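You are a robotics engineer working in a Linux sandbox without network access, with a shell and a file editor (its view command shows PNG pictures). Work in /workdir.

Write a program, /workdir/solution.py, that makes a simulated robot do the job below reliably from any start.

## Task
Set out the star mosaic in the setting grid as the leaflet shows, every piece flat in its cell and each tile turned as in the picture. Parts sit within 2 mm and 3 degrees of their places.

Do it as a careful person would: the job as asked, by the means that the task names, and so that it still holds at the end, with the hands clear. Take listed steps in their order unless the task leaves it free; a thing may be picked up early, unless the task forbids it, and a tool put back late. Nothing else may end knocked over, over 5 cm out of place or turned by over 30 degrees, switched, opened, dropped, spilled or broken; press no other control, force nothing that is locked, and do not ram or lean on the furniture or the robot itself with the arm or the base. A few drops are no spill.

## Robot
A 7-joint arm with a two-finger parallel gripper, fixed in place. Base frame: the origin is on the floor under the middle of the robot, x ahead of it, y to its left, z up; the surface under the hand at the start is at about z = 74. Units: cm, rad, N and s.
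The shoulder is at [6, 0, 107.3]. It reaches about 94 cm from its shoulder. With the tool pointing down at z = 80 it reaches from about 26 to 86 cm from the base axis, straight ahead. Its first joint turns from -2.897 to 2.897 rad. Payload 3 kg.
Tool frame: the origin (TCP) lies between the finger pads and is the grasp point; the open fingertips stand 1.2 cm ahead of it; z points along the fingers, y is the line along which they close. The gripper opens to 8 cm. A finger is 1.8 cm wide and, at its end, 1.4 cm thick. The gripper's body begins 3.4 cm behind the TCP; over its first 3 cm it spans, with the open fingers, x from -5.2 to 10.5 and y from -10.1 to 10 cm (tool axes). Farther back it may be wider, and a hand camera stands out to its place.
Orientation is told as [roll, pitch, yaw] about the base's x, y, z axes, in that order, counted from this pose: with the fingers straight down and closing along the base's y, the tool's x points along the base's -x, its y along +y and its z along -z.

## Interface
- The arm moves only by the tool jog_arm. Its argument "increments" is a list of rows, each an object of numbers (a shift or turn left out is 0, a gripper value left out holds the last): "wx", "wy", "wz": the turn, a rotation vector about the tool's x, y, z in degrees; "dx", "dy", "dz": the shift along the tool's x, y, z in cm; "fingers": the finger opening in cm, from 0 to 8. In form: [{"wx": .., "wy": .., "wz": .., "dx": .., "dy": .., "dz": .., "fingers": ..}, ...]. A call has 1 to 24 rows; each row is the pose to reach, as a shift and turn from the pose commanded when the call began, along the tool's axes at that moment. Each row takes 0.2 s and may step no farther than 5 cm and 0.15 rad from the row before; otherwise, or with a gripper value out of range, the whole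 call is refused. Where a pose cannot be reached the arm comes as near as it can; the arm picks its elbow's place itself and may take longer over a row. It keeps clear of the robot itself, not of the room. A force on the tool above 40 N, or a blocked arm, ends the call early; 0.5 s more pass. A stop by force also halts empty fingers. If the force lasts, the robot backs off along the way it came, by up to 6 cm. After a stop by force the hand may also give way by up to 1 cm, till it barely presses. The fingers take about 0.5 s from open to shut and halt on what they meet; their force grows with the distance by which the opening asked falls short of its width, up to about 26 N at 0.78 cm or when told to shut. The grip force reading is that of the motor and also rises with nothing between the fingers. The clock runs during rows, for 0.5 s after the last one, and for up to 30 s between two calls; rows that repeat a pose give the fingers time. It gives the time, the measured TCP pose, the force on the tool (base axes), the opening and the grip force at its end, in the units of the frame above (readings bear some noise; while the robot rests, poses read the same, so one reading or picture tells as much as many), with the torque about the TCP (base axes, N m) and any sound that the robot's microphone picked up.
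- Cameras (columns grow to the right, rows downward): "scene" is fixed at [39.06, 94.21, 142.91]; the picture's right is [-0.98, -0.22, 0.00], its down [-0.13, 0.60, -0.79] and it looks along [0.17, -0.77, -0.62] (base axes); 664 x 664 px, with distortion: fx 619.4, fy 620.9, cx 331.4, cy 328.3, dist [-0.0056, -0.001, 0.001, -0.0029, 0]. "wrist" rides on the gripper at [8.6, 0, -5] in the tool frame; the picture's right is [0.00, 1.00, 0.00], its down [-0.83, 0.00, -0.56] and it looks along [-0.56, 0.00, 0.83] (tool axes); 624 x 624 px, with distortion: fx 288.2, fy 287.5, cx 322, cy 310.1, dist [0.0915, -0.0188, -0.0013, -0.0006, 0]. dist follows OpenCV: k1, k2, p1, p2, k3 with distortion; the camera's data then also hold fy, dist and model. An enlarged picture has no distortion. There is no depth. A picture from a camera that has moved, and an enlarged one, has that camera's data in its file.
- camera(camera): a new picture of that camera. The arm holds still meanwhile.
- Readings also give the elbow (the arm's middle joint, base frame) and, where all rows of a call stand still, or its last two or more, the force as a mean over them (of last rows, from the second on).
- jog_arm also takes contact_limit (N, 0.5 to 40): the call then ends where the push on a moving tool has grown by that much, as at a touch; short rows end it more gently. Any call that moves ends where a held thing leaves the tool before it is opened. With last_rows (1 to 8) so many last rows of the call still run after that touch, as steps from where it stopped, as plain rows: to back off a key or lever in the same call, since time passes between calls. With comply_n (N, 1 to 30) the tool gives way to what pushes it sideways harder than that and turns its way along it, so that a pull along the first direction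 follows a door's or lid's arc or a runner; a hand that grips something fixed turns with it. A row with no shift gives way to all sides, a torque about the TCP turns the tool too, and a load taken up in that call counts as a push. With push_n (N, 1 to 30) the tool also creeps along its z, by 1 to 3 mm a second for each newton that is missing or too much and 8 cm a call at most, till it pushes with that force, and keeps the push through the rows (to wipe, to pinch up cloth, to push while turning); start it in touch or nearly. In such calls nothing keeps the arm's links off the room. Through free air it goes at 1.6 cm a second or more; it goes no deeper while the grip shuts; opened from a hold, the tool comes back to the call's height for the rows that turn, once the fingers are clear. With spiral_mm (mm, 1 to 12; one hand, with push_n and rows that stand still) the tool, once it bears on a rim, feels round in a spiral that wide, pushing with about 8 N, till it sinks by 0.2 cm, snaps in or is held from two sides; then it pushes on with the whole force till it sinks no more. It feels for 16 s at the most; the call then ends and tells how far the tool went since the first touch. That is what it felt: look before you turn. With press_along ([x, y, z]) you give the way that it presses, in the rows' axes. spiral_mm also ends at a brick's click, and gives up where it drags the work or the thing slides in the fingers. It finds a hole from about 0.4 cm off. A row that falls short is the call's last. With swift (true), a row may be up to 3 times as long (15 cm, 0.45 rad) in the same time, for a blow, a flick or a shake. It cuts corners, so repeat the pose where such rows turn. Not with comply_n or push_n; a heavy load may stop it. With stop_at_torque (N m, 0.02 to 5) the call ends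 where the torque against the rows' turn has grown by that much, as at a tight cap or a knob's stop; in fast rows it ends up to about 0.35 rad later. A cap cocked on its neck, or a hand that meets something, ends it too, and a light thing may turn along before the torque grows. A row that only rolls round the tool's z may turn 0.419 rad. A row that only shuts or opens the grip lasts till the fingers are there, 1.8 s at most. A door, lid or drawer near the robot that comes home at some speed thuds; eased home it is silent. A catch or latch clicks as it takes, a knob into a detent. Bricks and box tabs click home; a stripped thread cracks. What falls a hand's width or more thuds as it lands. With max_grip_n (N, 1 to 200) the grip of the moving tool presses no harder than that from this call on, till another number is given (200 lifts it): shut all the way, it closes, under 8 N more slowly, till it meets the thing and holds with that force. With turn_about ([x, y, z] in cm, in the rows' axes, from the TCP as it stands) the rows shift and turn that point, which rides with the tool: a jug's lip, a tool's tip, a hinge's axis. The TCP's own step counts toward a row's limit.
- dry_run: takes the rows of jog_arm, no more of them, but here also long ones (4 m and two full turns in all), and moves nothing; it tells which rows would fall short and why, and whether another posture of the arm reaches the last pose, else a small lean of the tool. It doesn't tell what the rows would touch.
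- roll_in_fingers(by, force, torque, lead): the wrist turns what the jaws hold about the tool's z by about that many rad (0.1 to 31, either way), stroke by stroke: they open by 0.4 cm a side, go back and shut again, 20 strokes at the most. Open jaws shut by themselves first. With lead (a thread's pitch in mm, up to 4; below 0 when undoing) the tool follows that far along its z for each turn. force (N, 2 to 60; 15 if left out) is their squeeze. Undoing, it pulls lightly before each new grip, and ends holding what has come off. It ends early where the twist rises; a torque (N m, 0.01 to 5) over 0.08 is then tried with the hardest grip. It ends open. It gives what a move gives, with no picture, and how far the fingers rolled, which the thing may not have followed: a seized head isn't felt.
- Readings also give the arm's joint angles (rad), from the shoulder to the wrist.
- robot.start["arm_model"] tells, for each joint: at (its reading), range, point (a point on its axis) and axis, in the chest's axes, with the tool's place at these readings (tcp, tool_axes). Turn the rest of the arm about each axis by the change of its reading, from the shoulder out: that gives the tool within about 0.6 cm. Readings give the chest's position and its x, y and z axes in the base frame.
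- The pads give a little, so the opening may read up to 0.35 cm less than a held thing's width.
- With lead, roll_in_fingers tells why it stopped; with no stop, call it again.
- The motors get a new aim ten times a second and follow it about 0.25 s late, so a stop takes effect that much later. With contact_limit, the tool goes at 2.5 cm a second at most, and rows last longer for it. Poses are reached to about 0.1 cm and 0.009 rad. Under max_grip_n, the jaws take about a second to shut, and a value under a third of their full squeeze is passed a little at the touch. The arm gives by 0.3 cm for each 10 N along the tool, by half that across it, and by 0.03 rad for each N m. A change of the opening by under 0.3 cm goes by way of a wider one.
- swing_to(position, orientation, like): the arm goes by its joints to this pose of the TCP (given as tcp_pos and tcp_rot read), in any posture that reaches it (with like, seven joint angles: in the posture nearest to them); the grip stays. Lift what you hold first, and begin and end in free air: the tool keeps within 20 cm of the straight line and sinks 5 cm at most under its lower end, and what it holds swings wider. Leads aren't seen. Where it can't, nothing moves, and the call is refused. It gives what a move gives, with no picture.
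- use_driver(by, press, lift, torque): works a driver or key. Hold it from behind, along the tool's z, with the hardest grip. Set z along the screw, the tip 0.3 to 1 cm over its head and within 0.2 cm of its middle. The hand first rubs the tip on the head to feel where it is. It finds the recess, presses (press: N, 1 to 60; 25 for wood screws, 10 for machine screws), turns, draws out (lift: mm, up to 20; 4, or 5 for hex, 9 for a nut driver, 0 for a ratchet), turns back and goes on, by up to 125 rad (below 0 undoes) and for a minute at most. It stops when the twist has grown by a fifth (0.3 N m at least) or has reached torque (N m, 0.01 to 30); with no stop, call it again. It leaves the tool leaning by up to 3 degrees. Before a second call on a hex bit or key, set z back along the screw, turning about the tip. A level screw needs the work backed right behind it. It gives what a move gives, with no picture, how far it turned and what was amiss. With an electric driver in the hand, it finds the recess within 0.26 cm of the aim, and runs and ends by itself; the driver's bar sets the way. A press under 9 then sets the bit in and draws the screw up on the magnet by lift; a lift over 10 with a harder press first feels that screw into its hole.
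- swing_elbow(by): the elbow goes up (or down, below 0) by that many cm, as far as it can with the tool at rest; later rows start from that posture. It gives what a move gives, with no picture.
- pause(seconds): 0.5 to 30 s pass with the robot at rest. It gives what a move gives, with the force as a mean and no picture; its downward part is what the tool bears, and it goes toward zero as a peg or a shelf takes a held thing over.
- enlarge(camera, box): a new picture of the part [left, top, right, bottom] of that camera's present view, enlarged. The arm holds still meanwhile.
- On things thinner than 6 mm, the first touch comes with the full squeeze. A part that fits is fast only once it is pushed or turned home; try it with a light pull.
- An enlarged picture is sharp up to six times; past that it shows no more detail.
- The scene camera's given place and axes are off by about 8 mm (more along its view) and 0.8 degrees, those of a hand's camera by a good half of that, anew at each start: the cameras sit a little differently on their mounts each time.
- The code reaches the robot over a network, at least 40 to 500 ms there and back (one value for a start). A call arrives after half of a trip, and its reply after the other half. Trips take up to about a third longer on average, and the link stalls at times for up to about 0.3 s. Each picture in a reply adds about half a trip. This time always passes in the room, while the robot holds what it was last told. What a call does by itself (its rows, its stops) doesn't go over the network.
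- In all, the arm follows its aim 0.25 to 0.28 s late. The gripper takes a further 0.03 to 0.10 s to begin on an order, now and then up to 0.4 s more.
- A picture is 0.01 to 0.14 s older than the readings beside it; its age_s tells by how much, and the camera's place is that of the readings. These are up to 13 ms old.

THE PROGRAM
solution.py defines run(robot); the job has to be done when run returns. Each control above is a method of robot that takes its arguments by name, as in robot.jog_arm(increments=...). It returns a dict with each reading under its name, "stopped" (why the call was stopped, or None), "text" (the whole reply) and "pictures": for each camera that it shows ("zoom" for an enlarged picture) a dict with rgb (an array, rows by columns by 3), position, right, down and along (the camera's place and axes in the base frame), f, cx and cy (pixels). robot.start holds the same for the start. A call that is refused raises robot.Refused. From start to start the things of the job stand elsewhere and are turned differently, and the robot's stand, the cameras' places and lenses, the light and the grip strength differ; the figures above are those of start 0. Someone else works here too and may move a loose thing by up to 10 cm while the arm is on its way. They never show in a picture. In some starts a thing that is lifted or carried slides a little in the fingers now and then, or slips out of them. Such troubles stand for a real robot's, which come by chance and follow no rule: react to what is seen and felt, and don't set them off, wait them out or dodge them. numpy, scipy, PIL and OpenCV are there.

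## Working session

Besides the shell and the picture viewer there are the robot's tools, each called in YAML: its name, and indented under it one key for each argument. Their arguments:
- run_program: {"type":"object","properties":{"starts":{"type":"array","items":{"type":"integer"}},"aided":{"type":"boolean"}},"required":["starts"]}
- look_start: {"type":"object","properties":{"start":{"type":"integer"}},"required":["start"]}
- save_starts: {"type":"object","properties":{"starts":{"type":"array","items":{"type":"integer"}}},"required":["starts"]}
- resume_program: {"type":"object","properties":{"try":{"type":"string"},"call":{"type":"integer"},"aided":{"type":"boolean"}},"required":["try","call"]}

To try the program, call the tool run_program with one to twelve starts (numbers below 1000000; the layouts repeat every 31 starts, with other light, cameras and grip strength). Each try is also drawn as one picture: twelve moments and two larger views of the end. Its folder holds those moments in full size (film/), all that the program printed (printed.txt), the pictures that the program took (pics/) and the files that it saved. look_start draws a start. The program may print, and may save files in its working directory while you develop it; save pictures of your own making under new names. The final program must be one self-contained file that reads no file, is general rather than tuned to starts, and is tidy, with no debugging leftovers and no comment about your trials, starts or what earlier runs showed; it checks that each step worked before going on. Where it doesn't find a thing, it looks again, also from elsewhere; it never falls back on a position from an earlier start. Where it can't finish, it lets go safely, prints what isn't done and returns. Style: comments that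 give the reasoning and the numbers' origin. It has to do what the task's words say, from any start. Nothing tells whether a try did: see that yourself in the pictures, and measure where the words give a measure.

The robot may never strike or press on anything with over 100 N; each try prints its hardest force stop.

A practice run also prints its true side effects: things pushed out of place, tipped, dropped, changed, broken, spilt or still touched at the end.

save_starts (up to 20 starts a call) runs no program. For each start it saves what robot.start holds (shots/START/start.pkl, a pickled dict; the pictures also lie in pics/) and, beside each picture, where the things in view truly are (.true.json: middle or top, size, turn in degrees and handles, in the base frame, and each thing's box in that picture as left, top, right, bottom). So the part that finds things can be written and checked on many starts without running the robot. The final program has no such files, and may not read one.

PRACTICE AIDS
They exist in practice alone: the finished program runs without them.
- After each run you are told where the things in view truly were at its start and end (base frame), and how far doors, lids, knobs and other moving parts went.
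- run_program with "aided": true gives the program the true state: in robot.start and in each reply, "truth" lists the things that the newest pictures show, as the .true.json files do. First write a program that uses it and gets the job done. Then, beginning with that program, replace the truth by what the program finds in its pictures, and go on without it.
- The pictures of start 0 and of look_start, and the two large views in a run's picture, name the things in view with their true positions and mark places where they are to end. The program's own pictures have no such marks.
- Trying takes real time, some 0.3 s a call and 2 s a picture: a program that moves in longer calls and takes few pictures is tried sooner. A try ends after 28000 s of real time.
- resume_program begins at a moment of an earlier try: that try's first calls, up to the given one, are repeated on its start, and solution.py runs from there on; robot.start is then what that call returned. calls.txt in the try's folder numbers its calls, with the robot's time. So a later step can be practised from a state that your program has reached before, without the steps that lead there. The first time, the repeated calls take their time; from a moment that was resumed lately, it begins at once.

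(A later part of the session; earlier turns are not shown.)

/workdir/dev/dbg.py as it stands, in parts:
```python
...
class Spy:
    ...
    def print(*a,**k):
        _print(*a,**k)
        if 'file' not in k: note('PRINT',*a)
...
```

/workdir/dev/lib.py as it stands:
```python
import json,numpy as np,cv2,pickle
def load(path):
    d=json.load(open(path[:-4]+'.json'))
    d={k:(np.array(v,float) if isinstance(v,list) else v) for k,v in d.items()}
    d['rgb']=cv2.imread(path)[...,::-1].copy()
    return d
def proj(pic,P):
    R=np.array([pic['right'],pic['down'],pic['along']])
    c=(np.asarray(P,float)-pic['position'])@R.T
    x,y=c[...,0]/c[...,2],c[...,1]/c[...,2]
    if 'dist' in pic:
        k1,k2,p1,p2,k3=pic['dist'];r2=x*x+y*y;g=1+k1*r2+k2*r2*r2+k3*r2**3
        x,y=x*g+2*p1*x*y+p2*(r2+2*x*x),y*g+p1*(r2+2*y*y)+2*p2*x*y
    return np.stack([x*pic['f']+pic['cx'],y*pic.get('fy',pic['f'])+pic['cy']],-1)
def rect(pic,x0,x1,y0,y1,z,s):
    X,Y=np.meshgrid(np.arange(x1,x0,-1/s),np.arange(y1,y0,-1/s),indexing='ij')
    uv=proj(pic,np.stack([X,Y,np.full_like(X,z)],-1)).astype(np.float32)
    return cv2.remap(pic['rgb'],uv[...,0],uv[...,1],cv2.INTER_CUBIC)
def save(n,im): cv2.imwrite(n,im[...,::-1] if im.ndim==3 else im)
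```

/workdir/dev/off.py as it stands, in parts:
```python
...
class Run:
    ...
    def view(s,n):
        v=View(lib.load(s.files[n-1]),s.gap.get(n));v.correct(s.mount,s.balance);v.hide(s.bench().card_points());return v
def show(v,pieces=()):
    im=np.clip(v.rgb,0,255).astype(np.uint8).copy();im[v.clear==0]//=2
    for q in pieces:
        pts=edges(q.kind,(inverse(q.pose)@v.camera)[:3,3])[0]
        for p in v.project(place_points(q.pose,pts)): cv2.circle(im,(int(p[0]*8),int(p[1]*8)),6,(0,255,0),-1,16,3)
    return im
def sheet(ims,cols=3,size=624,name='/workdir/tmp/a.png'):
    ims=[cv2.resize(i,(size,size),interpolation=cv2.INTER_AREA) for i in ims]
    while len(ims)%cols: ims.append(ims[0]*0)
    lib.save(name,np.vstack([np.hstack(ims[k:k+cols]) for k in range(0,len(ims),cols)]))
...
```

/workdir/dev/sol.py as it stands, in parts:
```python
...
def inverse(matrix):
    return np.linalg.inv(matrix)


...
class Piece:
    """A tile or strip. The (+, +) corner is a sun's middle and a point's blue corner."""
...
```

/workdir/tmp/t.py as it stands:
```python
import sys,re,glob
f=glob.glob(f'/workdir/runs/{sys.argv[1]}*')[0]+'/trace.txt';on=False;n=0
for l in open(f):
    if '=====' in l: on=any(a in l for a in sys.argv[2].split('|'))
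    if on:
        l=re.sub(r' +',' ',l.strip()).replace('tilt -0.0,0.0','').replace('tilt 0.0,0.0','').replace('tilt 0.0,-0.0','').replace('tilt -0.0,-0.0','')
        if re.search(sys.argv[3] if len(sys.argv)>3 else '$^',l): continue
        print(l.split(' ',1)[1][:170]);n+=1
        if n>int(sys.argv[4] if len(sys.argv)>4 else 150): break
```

```bash
cd /workdir; python tmp/t.py 017_start49 "step 4" "jog_arm|dry_run" 110
```

```text
p040 ===== step 4, point 1
p041 scan 12 po1.00@81,-11,75.0 di1.00@73,-11,75.0 po0.87@69,-19,75.0
p041 plan set point 0.87 [68.84 -18.59 75.04] yaw 100.8  | grasp [68.84 -18.59 75.64] yaw 100.8  gap 6.0
p041 TRUE err [-12.06 -7.49 0.04] yaw -180.0 tilt 0
p041 picked gap 4.69 held [-0.00 0.00 -0.60] yaw -0.0 
p041 PRINT step 4, point 1: stopped in row 15: the held thing left the tool; the commanded pose is now the measured one
p041 RECOVER
p042 scan 13 di0.99@73,-11,75.0 po0.90@73,-5,75.9
p043 PRINT step 4, point 1: the piece is not seen at its cell
p043 RECOVER
p044 scan 12 po1.00@73,-5,75.9
p045 scan 13 di1.00@73,-11,75.0 po0.98@73,-5,75.9 st0.65@68,3,76.2
p045 plan carry strip 0.65 [68.25 3.03 76.16] yaw 178.6 tilt -2.4,0.1 | grasp [77.41 2.81 77.15] yaw -1.4 tilt 2.4,-0.1 gap 3.0 | goal [55.85 -7.39 75.04] yaw 178.6 
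p045 TRUE err [ 2.45 28.83 1.16] yaw -11.0 tilt 0
p045 PRINT step 4, point 1: the fingers did not close on the piece's width
p045 RECOVER
p046 scan 13 po0.95@81,-11,75.0 po0.94@73,-5,75.9
p047 scan 13 po0.98@73,-5,75.9
p048 scan 12 po0.99@73,-4,76.2 di0.97@73,-11,75.0
p049 scan 12 di1.00@73,-11,75.0 po0.98@81,-11,75.0
p049 plan set point 0.98 [80.90 -11.05 75.04] yaw 0.4  | grasp [80.90 -11.05 75.64] yaw -89.6  gap 6.0
p049 TRUE err [-0. 0.05 0.04] yaw -180.0 tilt 0
p049 picked gap 4.71 held [0.01 0.00 -0.66] yaw 90.0 
p050 held [0.01 -0.01 -0.66] yaw 89.8  fits 0.95 0.95 1
p050 down True [0.01 0.07 0.51] yaw -0.1 tilt 0.1,-0.1 lag [-0. -0.07 -0. ]
p051 inspect 0.88 [0.00 -0.10 0.00] yaw -0.3 
p051 TRUE err [-0.04 0.09 0.04] yaw 0.0 tilt 0
p051 proud -0.020
p051 ===== step 4, point 2
p052 scan 11 di1.00@71,29,75.0 po1.00@64,32,75.0 po0.99@65,38,75.0
p052 plan set point 1.00 [63.86 31.86 75.04] yaw -92.6  | grasp [63.86 31.86 75.64] yaw 87.4  gap 6.0
p052 TRUE err [-0.04 -0.04 0.04] yaw 87.0 tilt 0
p052 picked gap 4.7 held [-0.00 0.00 -0.59] yaw -180.0 
p053 held [-0.03 -0.01 -0.59] yaw 180.0  fits 0.97 0.97 1
p053 down True [-0.00 0.08 0.58] yaw 0.0 tilt 0.1,-0.1 lag [ 0.09 0. -0. ]
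p054 inspect 0.90 [0.02 -0.01 -0.00] yaw -0.1 
p054 TRUE err [-0.03 -0.03 0.04] yaw 90.0 tilt 0
p054 proud -0.020
p054 ===== step 4, point 3
p055 scan 10 po0.99@65,38,75.0
p055 plan set point 0.99 [64.68 38.43 75.04] yaw -90.9  | grasp [64.68 38.43 75.64] yaw 89.1  gap 6.0
p055 TRUE err [-0.02 0.03 0.04] yaw 89.0 tilt 0
p055 picked gap 4.69 held [-0.03 0.00 -0.66] yaw -180.0 
p056 held [-0.07 -0.01 -0.66] yaw 179.9  fits 0.96 0.96 1
p056 down True [-0.13 0.24 0.52] yaw -0.2 tilt 0.1,0.0 lag [-0.13 0.24 -0. ]
p057 held [-0.10 -0.02 -0.66] yaw 179.9  fits 0.98 0.98 1
p057 down True [-0.03 0.02 0.52] yaw 0.1 tilt 0.1,0.0 lag [-0.12 0.19 -0. ]
p058 inspect 0.94 [0.04 0.05 0.00] yaw -0.4 
p058 TRUE err [0.01 0.06 0.04] yaw 180.0 tilt 0
p058 proud -0.020
p058 ===== step 4, point 4
p059 scan 10 di1.00@73,-11,75.0 po0.97@73,-5,75.9 st0.71@69,3,76.4
p059 plan carry strip 0.71 [68.75 3.06 76.45] yaw -0.4 tilt 0.1,0.0 | grasp [68.75 3.06 77.27] yaw -0.4 tilt 0.1,0.0 gap 3.0 | goal [55.85 -7.39 75.04] yaw -0.4 
p059 TRUE err [ 2.95 28.86 1.45] yaw -11.0 tilt 0
p059 PRINT step 4, point 4: the fingers did not close on the piece's width
p059 RECOVER
p060 scan 10 di0.99@73,-11,75.0 po0.98@73,-5,75.9
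p061 scan 9 po0.99@73,-4,76.2 di0.96@73,-11,75.0
p062 scan 9 po1.00@73,-5,75.9
p063 scan 10 di1.00@73,-11,75.0 po0.98@73,-5,75.9 st0.72@68,3,76.2
p063 plan carry strip 0.72 [68.23 3.06 76.17] yaw -1.0 tilt 2.5,0.0 | grasp [77.39 2.90 77.17] yaw -1.0 tilt 2.5,0.0 gap 3.0 | goal [55.85 -7.39 75.04] yaw -1.0 
p063 TRUE err [ 2.43 28.86 1.17] yaw -11.0 tilt 0
p063 PRINT step 4, point 4: the fingers did not close on the piece's width
p063 RECOVER
p064 scan 10 po0.96@73,-5,75.9
p065 scan 10 po0.97@73,-5,75.9
p066 scan 9 po0.99@73,-4,76.2 di0.98@73,-11,75.0
p067 scan 10 di1.00@73,-11,75.0 po0.97@73,-5,75.9 st0.69@67,3,76.1
p067 plan carry strip 0.69 [67.02 3.07 76.13] yaw -1.5 tilt 2.6,0.1 | grasp [76.18 2.84 77.15] yaw -1.5 tilt 2.6,0.1 gap 3.0 | goal [55.85 -7.39 75.04] yaw -1.5 
p067 TRUE err [ 1.22 28.87 1.13] yaw -11.0 tilt 0
p067 PRINT step 4, point 4: the fingers did not close on the piece's width
p067 RECOVER
p068 scan 10 po0.91@73,-5,75.9
p069 scan 10 po1.00@73,-5,75.9
p070 scan 9 po0.99@73,-4,76.2 di0.98@73,-11,75.0
p071 scan 9 po1.00@73,-5,75.9
p072 scan 10 di1.00@73,-11,75.0 po0.98@73,-5,75.8 st0.71@68,3,76.2
p072 plan carry strip 0.71 [68.23 3.03 76.16] yaw -1.1 tilt 2.5,0.0 | grasp [77.39 2.85 77.15] yaw -1.1 tilt 2.5,0.0 gap 3.0 | goal [55.85 -7.39 75.04] yaw -1.1 
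p072 TRUE err [ 2.43 28.83 1.16] yaw -11.0 tilt 0
p072 PRINT step 4, point 4: the fingers did not close on the piece's width
p072 RECOVER
p073 scan 10 po0.97@73,-5,75.9
p074 scan 10 po0.99@73,-5,75.9
p075 scan 9 po0.99@73,-4,76.2 di0.97@73,-11,75.0
p076 scan 10 di1.00@73,-11,75.0 po0.97@73,-5,75.9 st0.70@67,3,76.1
p076 plan carry strip 0.70 [67.02 3.09 76.12] yaw -1.8 tilt 2.8,0.1 | grasp [76.17 2.79 77.17] yaw -1.8 tilt 2.8,0.1 gap 3.0 | goal [55.85 -7.39 75.04] yaw -1.8 
p076 TRUE err [ 1.22 28.89 1.12] yaw -11.0 tilt 0
p076 PRINT step 4, point 4: the fingers did not close on the piece's width
p076 RECOVER
p077 scan 10 di0.97@73,-11,75.0 po0.90@73,-5,75.9
p078 scan 10 po0.99@73,-5,75.9
p079 scan 9 po0.99@73,-4,76.2 di0.97@73,-11,75.0
p080 scan 10 di1.00@73,-11,75.0 po0.95@73,-5,75.9 st0.72@68,3,76.2
p080 plan carry strip 0.72 [68.24 3.03 76.18] yaw -0.8 tilt 2.4,0.0 | grasp [77.40 2.90 77.16] yaw -0.8 tilt 2.4,0.0 gap 3.0 | goal [55.85 -7.39 75.04] yaw -0.8 
p080 TRUE err [ 2.44 28.83 1.18] yaw -11.0 tilt 0
p080 PRINT step 4, point 4: the fingers did not close on the piece's width
p080 RECOVER
p081 scan 10 po0.97@73,-5,75.9
p082 scan 10 po1.00@73,-5,75.9
p083 scan 9 po0.99@73,-4,76.1 di0.97@73,-11,75.0
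p084 scan 10 di1.00@73,-11,75.0 po0.98@73,-5,75.8 st0.71@68,3,76.2
p084 plan carry strip 0.71 [68.20 3.03 76.17] yaw -1.4 tilt 2.6,0.1 | grasp [77.36 2.81 77.19] yaw -1.4 tilt 2.6,0.1 gap 3.0 | goal [55.85 -7.39 75.04] yaw -1.4 
p084 TRUE err [ 2.4 28.83 1.17] yaw -11.0 tilt 0
p084 PRINT step 4, point 4: the fingers did not close on the piece's width
p084 RECOVER
p085 scan 10 po0.95@73,-5,75.9
p086 scan 10 po0.99@73,-5,75.9
p087 scan 9 po0.99@73,-4,76.2 di0.97@73,-11,75.0
p088 scan 10 di1.00@73,-11,75.0 po0.95@73,-5,75.9 st0.70@67,3,76.1
p088 plan carry strip 0.70 [67.02 3.06 76.13] yaw -1.8 tilt 2.7,0.1 | grasp [76.17 2.77 77.16] yaw -1.8 tilt 2.7,0.1 gap 3.0 | goal [55.85 -7.39 75.04] yaw -1.8 
p088 TRUE err [ 1.22 28.86 1.13] yaw -11.0 tilt 0
```

```bash
cd /workdir; cat > tmp/k7.py <<'E'
import sys;sys.path.insert(0,'/workdir/dev')
from off import *
r=Run(sys.argv[1]);ims=[]
for n in map(int,sys.argv[2:]):
    P=[Piece(k,p,s) for e in r.log if e[0]=='scan' and e[1]==n for k,p,s in e[3]]
    ims.append(show(r.view(n),P))
sheet(ims,min(3,len(ims)),624)
E
python tmp/k7.py 017_start49 42 45 59 61 62 63
```

```text
(no output)
```

View /workdir/tmp/a.png

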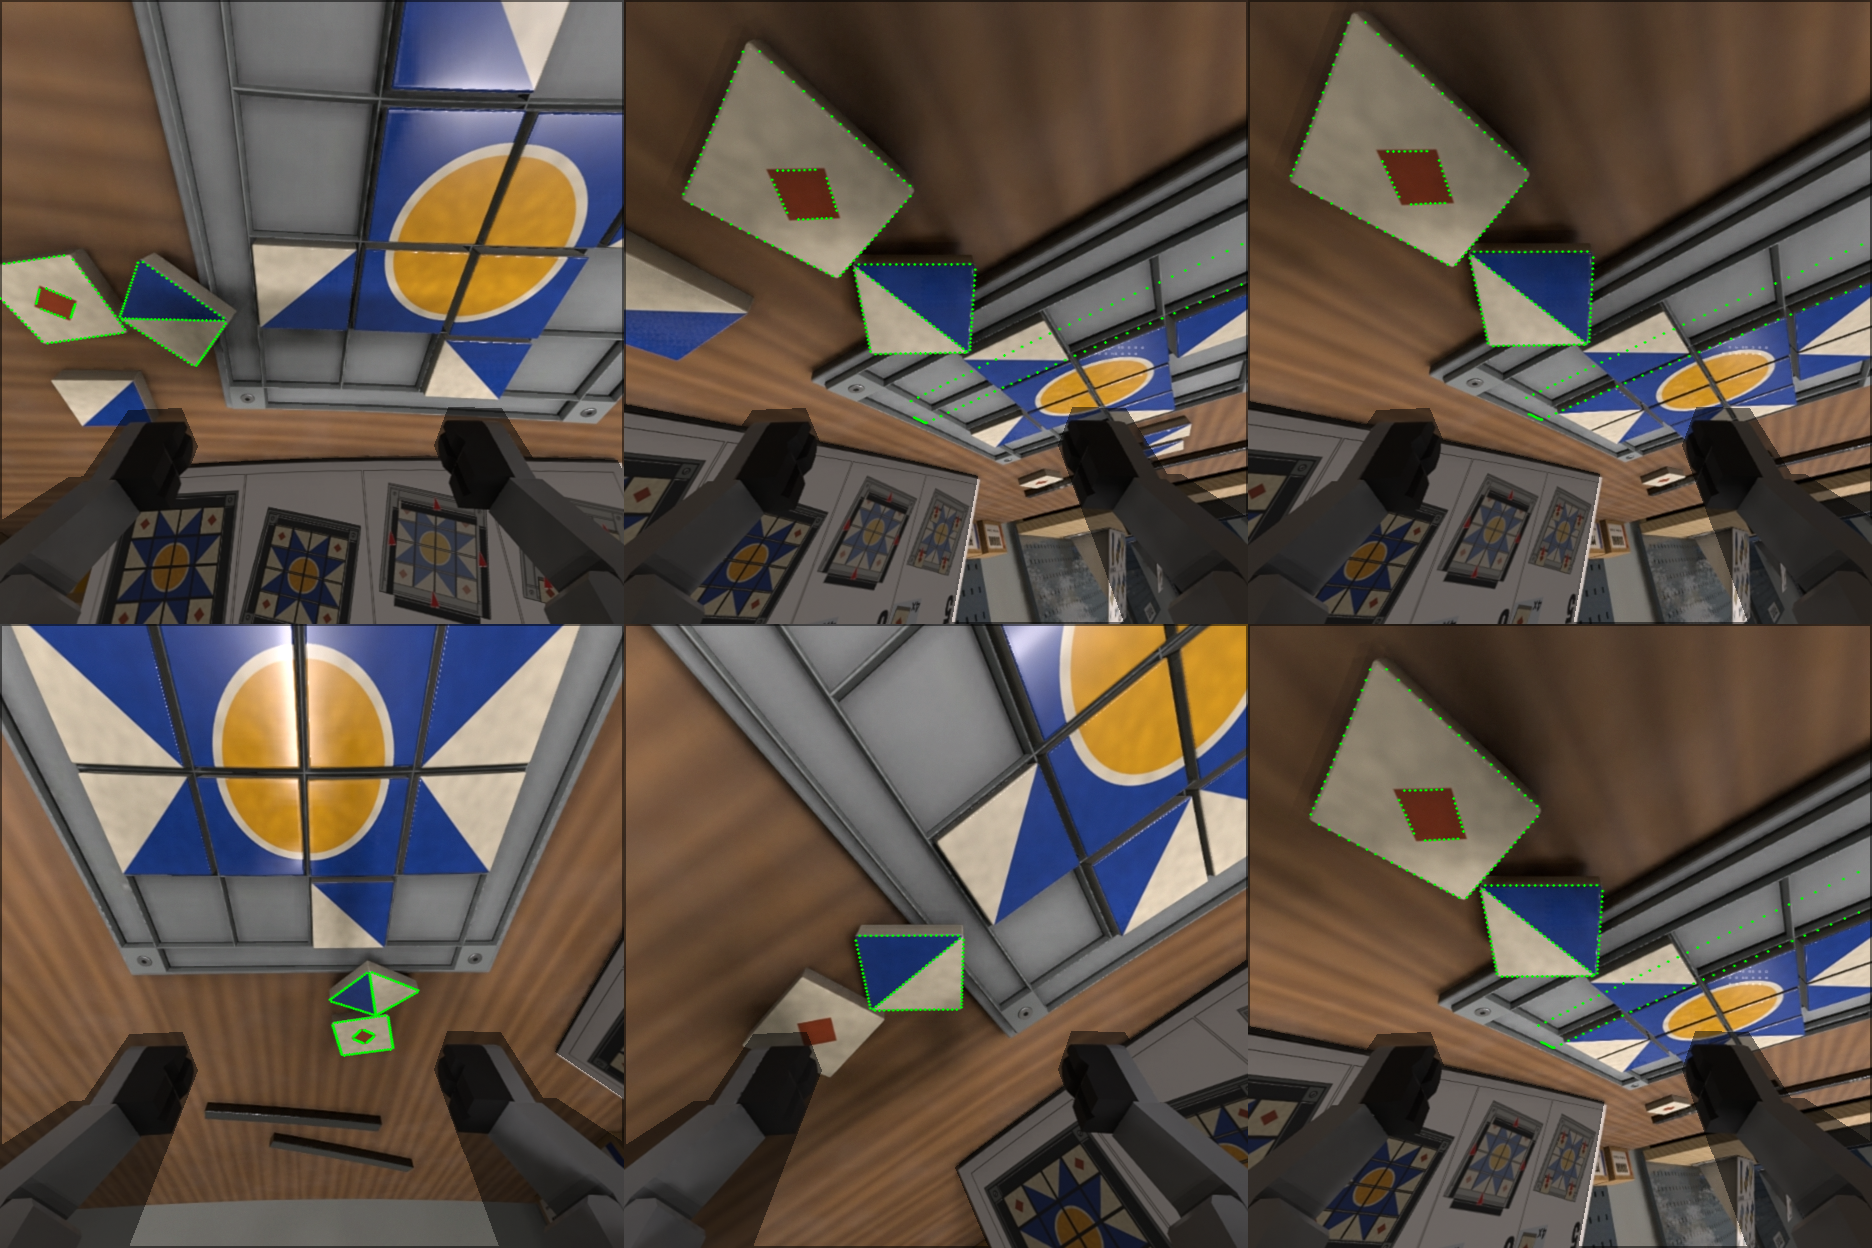

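```bash
cd /workdir; python tmp/t.py 017_start50 "strip 2" "TRUE" 40; echo; python tmp/t.py 017_start75 "diamond 3" "xxx" 40; echo;  python tmp/t.py 017_start71 "strip 1" "TRUE" 50
```

```text
p067 ===== step 6, strip 2
p068 inspect 0.91 [0.04 0.03 -0.00] yaw -0.0 
p068 proud None
p068 PRINT step 6, strip 2: the piece is not felt at its cell
p068 RECOVER
p069 scan 4
p070 inspect 0.94 [0.00 0.02 -0.00] yaw 0.1 
p070 proud None
p070 PRINT step 6, strip 2: the piece is not felt at its cell
p070 RECOVER
p071 scan 4
p072 scan 3
p073 scan 3 st1.00@62,48,75.1 st0.98@70,55,75.1
p073 plan set strip 1.00 [62.03 48.33 75.06] yaw 2.0  | grasp [59.23 48.24 75.66] yaw 2.0  gap 3.0
p073 picked gap 1.73 held [2.78 0.00 -0.59] yaw -0.0 
p074 held [2.81 -0.01 -0.59] yaw -0.2  fits 0.69 0.69 1
p074 down True [-0.00 0.02 0.57] yaw 0.1  lag [-0. 0.01 -0. ]
p075 inspect 0.98 [-0.03 -0.16 0.00] yaw 0.1 
p075 proud -0.030

p056 ===== step 5, diamond 3
p057 scan 6 di1.00@59,28,75.0
p058 scan 6 di1.00@59,28,75.0
p058 plan set diamond 1.00 [58.60 27.89 75.02] yaw -4.3  | grasp [58.60 27.89 75.62] yaw 85.7  gap 6.0
p058 TRUE err [ 0.1 -0.01 0.02] yaw -5.0 tilt 0
p058 picked gap 4.72 held [0.05 0.00 -0.62] yaw -90.0 
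p059 PRINT step 5, diamond 3: the piece is not in the fingers as expected
p059 RECOVER
p059 down True [-11.22 -0.63 -0.81] yaw -0.0 tilt -0.2,0.1 lag [ 0.09 -0.11 -0. ]
p060 scan 7 di1.00@49,2,75.0
p061 PRINT step 5, diamond 3: the piece is not seen at its cell
p061 RECOVER
p062 scan 6 di1.00@49,2,75.0
p063 scan 6 di1.00@49,2,75.0
p063 plan set diamond 1.00 [49.37 1.58 75.02] yaw 0.5  | grasp [49.37 1.58 75.62] yaw 90.5  gap 6.0
p063 TRUE err [ 0.07 -0.02 0.02] yaw 0.0 tilt 0
p063 picked gap 4.67 held [0.01 0.00 -0.59] yaw -90.0 
p064 PRINT step 5, diamond 3: the piece is not in the fingers as expected
p064 RECOVER
p064 down True [-11.23 -0.50 -0.78] yaw -0.0 tilt 0.0,0.1 lag [ 0.07 0.03 -0. ]
p065 scan 7 di1.00@49,2,75.0
p066 PRINT step 5, diamond 3: the piece is not seen at its cell
p066 RECOVER
p067 scan 6 di1.00@49,2,75.0
p068 scan 6 di1.00@49,2,75.0
p068 plan set diamond 1.00 [49.33 1.69 75.02] yaw 0.1  | grasp [49.33 1.69 75.62] yaw 0.1  gap 6.0
p068 TRUE err [ 0.03 -0.01 0.02] yaw 0.0 tilt 0
p068 picked gap 4.64 held [-0.05 0.00 -0.63] yaw -0.0 
p069 held [-0.12 -0.00 -0.63] yaw -0.2  fits 0.98 0.98 1
p069 down True [-0.01 -0.02 0.59] yaw 0.0 tilt 0.1,-0.1 lag [-0.01 -0.02 -0. ]
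p070 inspect 1.00 [0.08 -0.01 0.00] yaw 0.2 
p070 TRUE err [0.13 0.04 0.02] yaw 0.0 tilt 0
p070 proud -0.005

p069 ===== step 6, strip 1
p070 scan 4 st0.96@28,-63,75.0
p070 plan set strip 0.96 [28.34 -63.35 75.04] yaw -43.8  | grasp [26.32 -61.41 75.64] yaw -43.8  gap 3.0
p070 picked gap 1.71 held [2.71 0.00 -0.61] yaw 0.0 
p070 FAULT ('off', 0, 0.8, 0)
p071 held [2.73 -0.02 -0.61] yaw 0.1  fits 0.97 0.97 1
p071 down True [0.04 -0.04 0.98] yaw 0.1 tilt 0.0,0.1 lag [ 0.06 -0.01 -0. ]
p072 held [2.74 -0.02 -0.61] yaw 0.1  fits 0.96 0.96 1
p072 down True [0.03 -0.05 0.98] yaw 0.1 tilt 0.0,0.1 lag [ 0.1 -0.02 -0. ]
p073 held [2.75 -0.01 -0.61] yaw 0.1  fits 0.98 0.98 1
p073 down True [-0.06 0.00 0.99] yaw 0.1 tilt 0.0,0.1 lag [ 0.03 -0.06 -0. ]
p074 held [2.75 -0.01 -0.61] yaw 0.1  fits 0.98 0.98 1
p074 down True [0.03 0.03 0.99] yaw 0.1 tilt 0.0,0.1 lag [ 0.03 -0.01 -0. ]
p074 PRINT step 6, strip 1: the piece does not go down into its cell
p074 RECOVER
p074 down True [-1.00 27.81 -0.81] yaw 0.1 tilt 0.0,0.1 lag [ 0.01 -0.07 -0. ]
p075 scan 5
p076 inspect 1.00 [-0.05 -0.04 -0.00] yaw 0.0 
p076 proud None
p076 PRINT step 6, strip 1: the piece is not felt at its cell
p076 RECOVER
p077 scan 5 st0.69@62,-50,76.9
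p078 scan 5
p079 scan 4
p080 scan 4 st0.91@77,-14,75.0
p080 plan set strip 0.91 [77.45 -13.87 75.04] yaw -42.5  | grasp [75.39 -11.98 75.64] yaw -42.5  gap 3.0
p080 picked gap 1.73 held [2.86 0.00 -0.69] yaw 0.0 
p081 held [2.78 0.00 -0.69] yaw 0.0  fits 0.99 0.99 1
p081 down True [0.03 -0.01 0.48] yaw -0.1 tilt -0.2,-0.1 lag [-0.03 -0.02 -0. ]
p082 inspect 1.00 [-0.05 -0.06 0.00] yaw 0.0 
p082 proud -0.040
```

```bash
cd /workdir; for s in 39 48 50 62 66 75; do echo "-- $s"; python tmp/t.py 017_start$s "strip" "TRUE|scan|plan|picked|=====|down" 60 | cut -c1-90; done
```

```text
-- 39
p074 FAULT ('off', 0, 0.8, 0)
p075 held [2.89 0.01 -0.88] yaw -179.9  fits 0.77 0.77 1
p076 inspect 0.69 [0.79 0.07 0.42] yaw -1.7 tilt 0.8,-0.0
p076 proud 0.275
p076 NUDGE from [0.78 0.07 0.43] yaw -1.7 tilt 0.8,-0.0
p077 inspect 0.98 [-0.01 -0.09 0.00] yaw 0.1 
p077 proud -0.005
p079 held [2.82 -0.01 -0.65] yaw -0.1  fits 0.73 0.73 1
p080 inspect 0.89 [-0.02 -0.07 0.00] yaw -0.3 
p080 proud -0.025
p081 FAULT ('off', 0.1, -1.6, 0)
p082 held [2.82 -0.00 -0.70] yaw 179.9  fits 0.77 0.77 1
p083 inspect 0.79 [1.80 0.09 0.39] yaw 0.5 tilt 0.8,0.0
p083 proud 0.305
p083 NUDGE from [1.74 0.08 0.38] yaw 0.7 tilt 1.2,0.0
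p084 inspect 0.92 [-0.03 0.04 0.00] yaw 0.0 
p084 proud -0.015
p087 held [3.10 -0.04 -0.64] yaw -180.0  fits 0.99 1.00 19
p088 inspect 0.92 [-0.03 0.13 0.00] yaw -0.1 
p088 proud -0.015
p090 doubtful []
p090 PRINT The mosaic is set out.
-- 48
p081 FAULT ('off', 0, 0.8, 0)
p082 held [2.85 -0.00 -0.54] yaw -179.9  fits 0.97 0.97 1
p083 inspect 0.89 [0.70 -0.08 0.38] yaw -0.4 tilt 0.3,-0.0
p083 proud 0.305
p083 NUDGE from [0.68 -0.08 0.39] yaw -0.5 tilt 0.4,-0.0
p084 inspect 0.74 [0.04 -0.02 0.00] yaw -0.1 
p084 proud -0.005
p086 held [2.89 0.01 -0.62] yaw 0.1  fits 0.86 0.86 1
p087 inspect 0.89 [-0.01 -0.07 0.00] yaw 0.0 
p087 proud 0.015
p088 FAULT ('off', 0.1, -1.6, 0)
p089 held [2.78 0.00 -0.62] yaw 0.2  fits 0.61 0.61 1
p090 inspect 0.97 [1.15 0.15 0.46] yaw 1.2 tilt 2.8,-0.0
p090 proud 0.305
p090 NUDGE from [0.91 0.15 0.45] yaw 2.1 tilt 4.4,-0.1
p091 inspect 0.81 [0.79 -0.15 0.46] yaw -0.2 tilt 0.5,-0.0
p091 proud 0.325
p091 NUDGE from [0.81 -0.16 0.48] yaw -0.2 tilt 0.4,-0.0
p092 inspect 0.77 [-0.06 0.11 0.00] yaw -0.1 
p092 proud -0.005
p095 held [2.82 0.02 -0.57] yaw 0.0  fits 0.95 0.95 1
p096 inspect 0.95 [0.02 0.10 0.00] yaw 0.0 
p096 proud -0.005
p097 doubtful []
p097 PRINT The mosaic is set out.
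-- 50
p064 FAULT ('off', 0, 0.8, 0)
p065 held [2.84 0.00 -0.58] yaw -179.9  fits 0.81 0.81 1
p066 inspect 0.80 [0.83 -0.11 0.45] yaw -0.1 tilt 0.4,-0.0
p066 proud 0.280
p066 NUDGE from [0.80 -0.11 0.45] yaw -0.2 tilt 0.6,-0.0
p067 inspect 1.00 [0.04 -0.08 0.00] yaw 0.0 
p067 proud -0.040
p068 inspect 0.91 [0.04 0.03 -0.00] yaw -0.0 
p068 proud None
p068 PRINT step 6, strip 2: the piece is not felt at its cell
p068 RECOVER
p070 inspect 0.94 [0.00 0.02 -0.00] yaw 0.1 
p070 proud None
p070 PRINT step 6, strip 2: the piece is not felt at its cell
p070 RECOVER
p074 held [2.81 -0.01 -0.59] yaw -0.2  fits 0.69 0.69 1
p075 inspect 0.98 [-0.03 -0.16 0.00] yaw 0.1 
p075 proud -0.030
p076 FAULT ('off', 0.1, -1.6, 0)
p077 held [2.78 -0.00 -0.63] yaw 179.8  fits 0.70 0.70 1
p078 inspect 0.96 [1.57 0.03 0.36] yaw 0.8 tilt 2.0,-0.0
p078 proud 0.280
p078 NUDGE from [1.43 0.02 0.34] yaw 1.5 tilt 3.0,-0.0
p079 inspect 0.92 [0.06 0.08 0.00] yaw 0.1 
p079 proud -0.040
p082 held [2.85 0.01 -0.53] yaw 0.0  fits 0.63 0.63 1
p083 inspect 0.96 [-0.04 0.11 0.00] yaw 0.5 
p083 proud -0.040
p085 doubtful []
p085 PRINT The mosaic is set out.
-- 62
p065 FAULT ('off', 0, 0.8, 0)
p066 held [2.87 -0.00 -0.52] yaw 180.0  fits 0.96 0.96 1
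p067 inspect 0.71 [0.81 -0.12 0.42] yaw 0.0 tilt 0.1,-0.0
p067 proud 0.300
p067 NUDGE from [0.52 -0.26 0.66] yaw -0.1 tilt 0.5,-0.0
p068 inspect 1.00 [-0.04 -0.07 0.00] yaw 0.0 
p068 proud -0.010
p070 held [3.31 -0.00 -0.55] yaw 0.1 tilt -0.3,-0.0 fits 1.00 1.00 19
p071 inspect 0.94 [0.27 0.03 0.33] yaw 0.9 tilt 2.1,-0.0
p071 proud 0.270
p071 NUDGE from [0.27 0.03 0.33] yaw 0.9 tilt 2.1,-0.0
p072 inspect 0.99 [-0.03 -0.04 0.00] yaw 0.1 
p072 proud -0.020
p073 FAULT ('off', 0.1, -1.6, 0)
p074 held [2.82 0.00 -0.63] yaw 0.1  fits 0.88 0.88 1
p075 inspect 0.94 [1.65 0.14 0.35] yaw 0.6 tilt 1.3,0.0
p075 proud 0.310
p075 NUDGE from [1.57 0.13 0.34] yaw 1.0 tilt 1.9,0.0
p076 inspect 0.99 [-0.01 0.06 0.00] yaw 0.0 
p076 proud -0.010
p079 held [3.11 -0.01 -0.59] yaw -180.0  fits 0.99 0.99 19
p080 inspect 0.92 [-0.05 0.13 0.00] yaw -0.1 
p080 proud -0.010
p083 doubtful []
p083 PRINT The mosaic is set out.
-- 66
p067 FAULT ('off', 0, 0.8, 0)
p068 held [2.81 0.01 -0.65] yaw 179.9  fits 0.78 0.78 1
p069 inspect 0.94 [0.36 -0.19 0.63] yaw -0.8 tilt 1.3,0.0
p069 proud 0.285
p069 NUDGE from [0.25 -0.18 0.63] yaw -1.3 tilt 2.2,0.0
p070 inspect 1.00 [0.00 -0.07 0.00] yaw -0.0 
p070 proud -0.005
p072 held [3.37 0.01 -0.63] yaw -0.1 tilt -0.8,-0.0 fits 0.00 1.00 19
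p073 inspect 0.85 [-0.63 0.03 0.37] yaw -0.2 tilt -0.8,-0.0
p073 proud 0.305
p073 NUDGE from [-0.47 0.03 0.37] yaw -0.9 tilt -1.9,-0.0
p074 inspect 0.93 [-0.02 -0.09 -0.00] yaw -0.1 
p074 proud -0.005
p075 FAULT ('off', 0.1, -1.6, 0)
p076 held [2.79 0.01 -0.54] yaw 179.9  fits 0.63 0.63 1
p077 inspect 0.89 [1.56 0.01 0.35] yaw 0.5 tilt 1.8,-0.0
p077 proud 0.285
p077 NUDGE from [1.39 0.00 0.33] yaw 1.4 tilt 3.0,-0.0
p078 inspect 1.00 [0.04 0.08 0.00] yaw 0.1 
p078 proud -0.015
p081 held [2.22 0.02 -0.63] yaw 0.4 tilt -0.8,0.0 fits 0.38 0.95 19
p082 inspect 0.89 [-0.64 -0.07 0.41] yaw 0.3 tilt -1.0,0.0
p082 proud 0.275
p082 NUDGE from [-0.67 -0.07 0.42] yaw 0.0 tilt -0.8,0.0
p083 inspect 1.00 [0.01 -0.07 0.00] yaw -0.0 
p083 proud -0.005
p086 doubtful []
p086 PRINT The mosaic is set out.
-- 75
p076 FAULT ('off', 0, 0.8, 0)
p077 held [2.73 0.01 -0.60] yaw -179.9  fits 1.00 1.00 1
p078 inspect 0.86 [1.02 0.11 0.37] yaw 0.5 tilt 0.9,-0.0
p078 proud 0.305
p078 NUDGE from [0.95 0.10 0.36] yaw 0.7 tilt 1.5,-0.0
p079 inspect 1.00 [-0.06 0.09 0.00] yaw -0.0 
p079 proud -0.015
p081 held [3.12 -0.02 -0.63] yaw -179.8 tilt 0.9,-0.0 fits 0.93 0.99 19
p082 inspect 0.88 [-0.30 0.04 0.32] yaw -0.6 tilt -1.4,-0.0
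p082 proud 0.295
p082 NUDGE from [-0.15 0.04 0.34] yaw -1.2 tilt -2.5,-0.0
p083 inspect 0.99 [-0.05 -0.10 0.00] yaw 0.0 
p083 proud -0.005
p086 FAULT ('off', 0.1, -1.6, 0)
p087 held [2.73 -0.01 -0.65] yaw -0.1  fits 1.00 1.00 1
p088 inspect 0.90 [1.67 0.04 0.30] yaw 0.8 tilt 1.3,-0.0
p088 proud 0.305
p088 NUDGE from [1.56 0.03 0.28] yaw 1.3 tilt 2.2,-0.0
p089 inspect 0.79 [-0.02 0.06 0.00] yaw -0.1 
p089 proud -0.005
p091 held [2.82 0.01 -0.58] yaw -179.9  fits 0.95 0.95 1
p092 inspect 0.97 [-0.02 -0.10 0.00] yaw 0.0 
p092 proud 0.015
p094 doubtful []
p094 PRINT The mosaic is set out.
```

```bash
cd /workdir; cat > tmp/k8.py <<'E'
import sys;sys.path.insert(0,'/workdir/dev')
from off import *
ims=[]
for name,n in (('017_start39',87),('017_start62',70),('017_start66',72),('017_start66',81),('017_start75',81),('017_start50',82)):
    r=Run(name);v=r.view(n);e=[e for e in r.log if e[0]=='grip' and e[1]==n][0]
    im=show(v,[Piece(e[2],v.tool@e[3])]);print(name,(inverse(v.tool)@v.camera)[:3,3])
    ims.append(cv2.resize(np.clip(im[:240,200:440]*1.6,0,255).astype(np.uint8),(624,624),interpolation=cv2.INTER_CUBIC))
r=Run('017_start75')
for n in (59,64,69):
    v=r.view(n);e=[e for e in r.log if e[0]=='grip' and e[1]==n][0];ims.append(show(v,[Piece(e[2],v.tool@e[3])]))
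sheet(ims,3,600)
E
python tmp/k8.py
```

```text
017_start39 [ 8.823 -0.019 -4.889]
017_start62 [ 8.386  0.137 -4.505]
017_start66 [ 9.412 -0.211 -5.169]
017_start66 [ 9.412 -0.211 -5.169]
017_start75 [ 8.826 -0.662 -5.663]
017_start50 [ 8.791 -0.029 -4.838]
```

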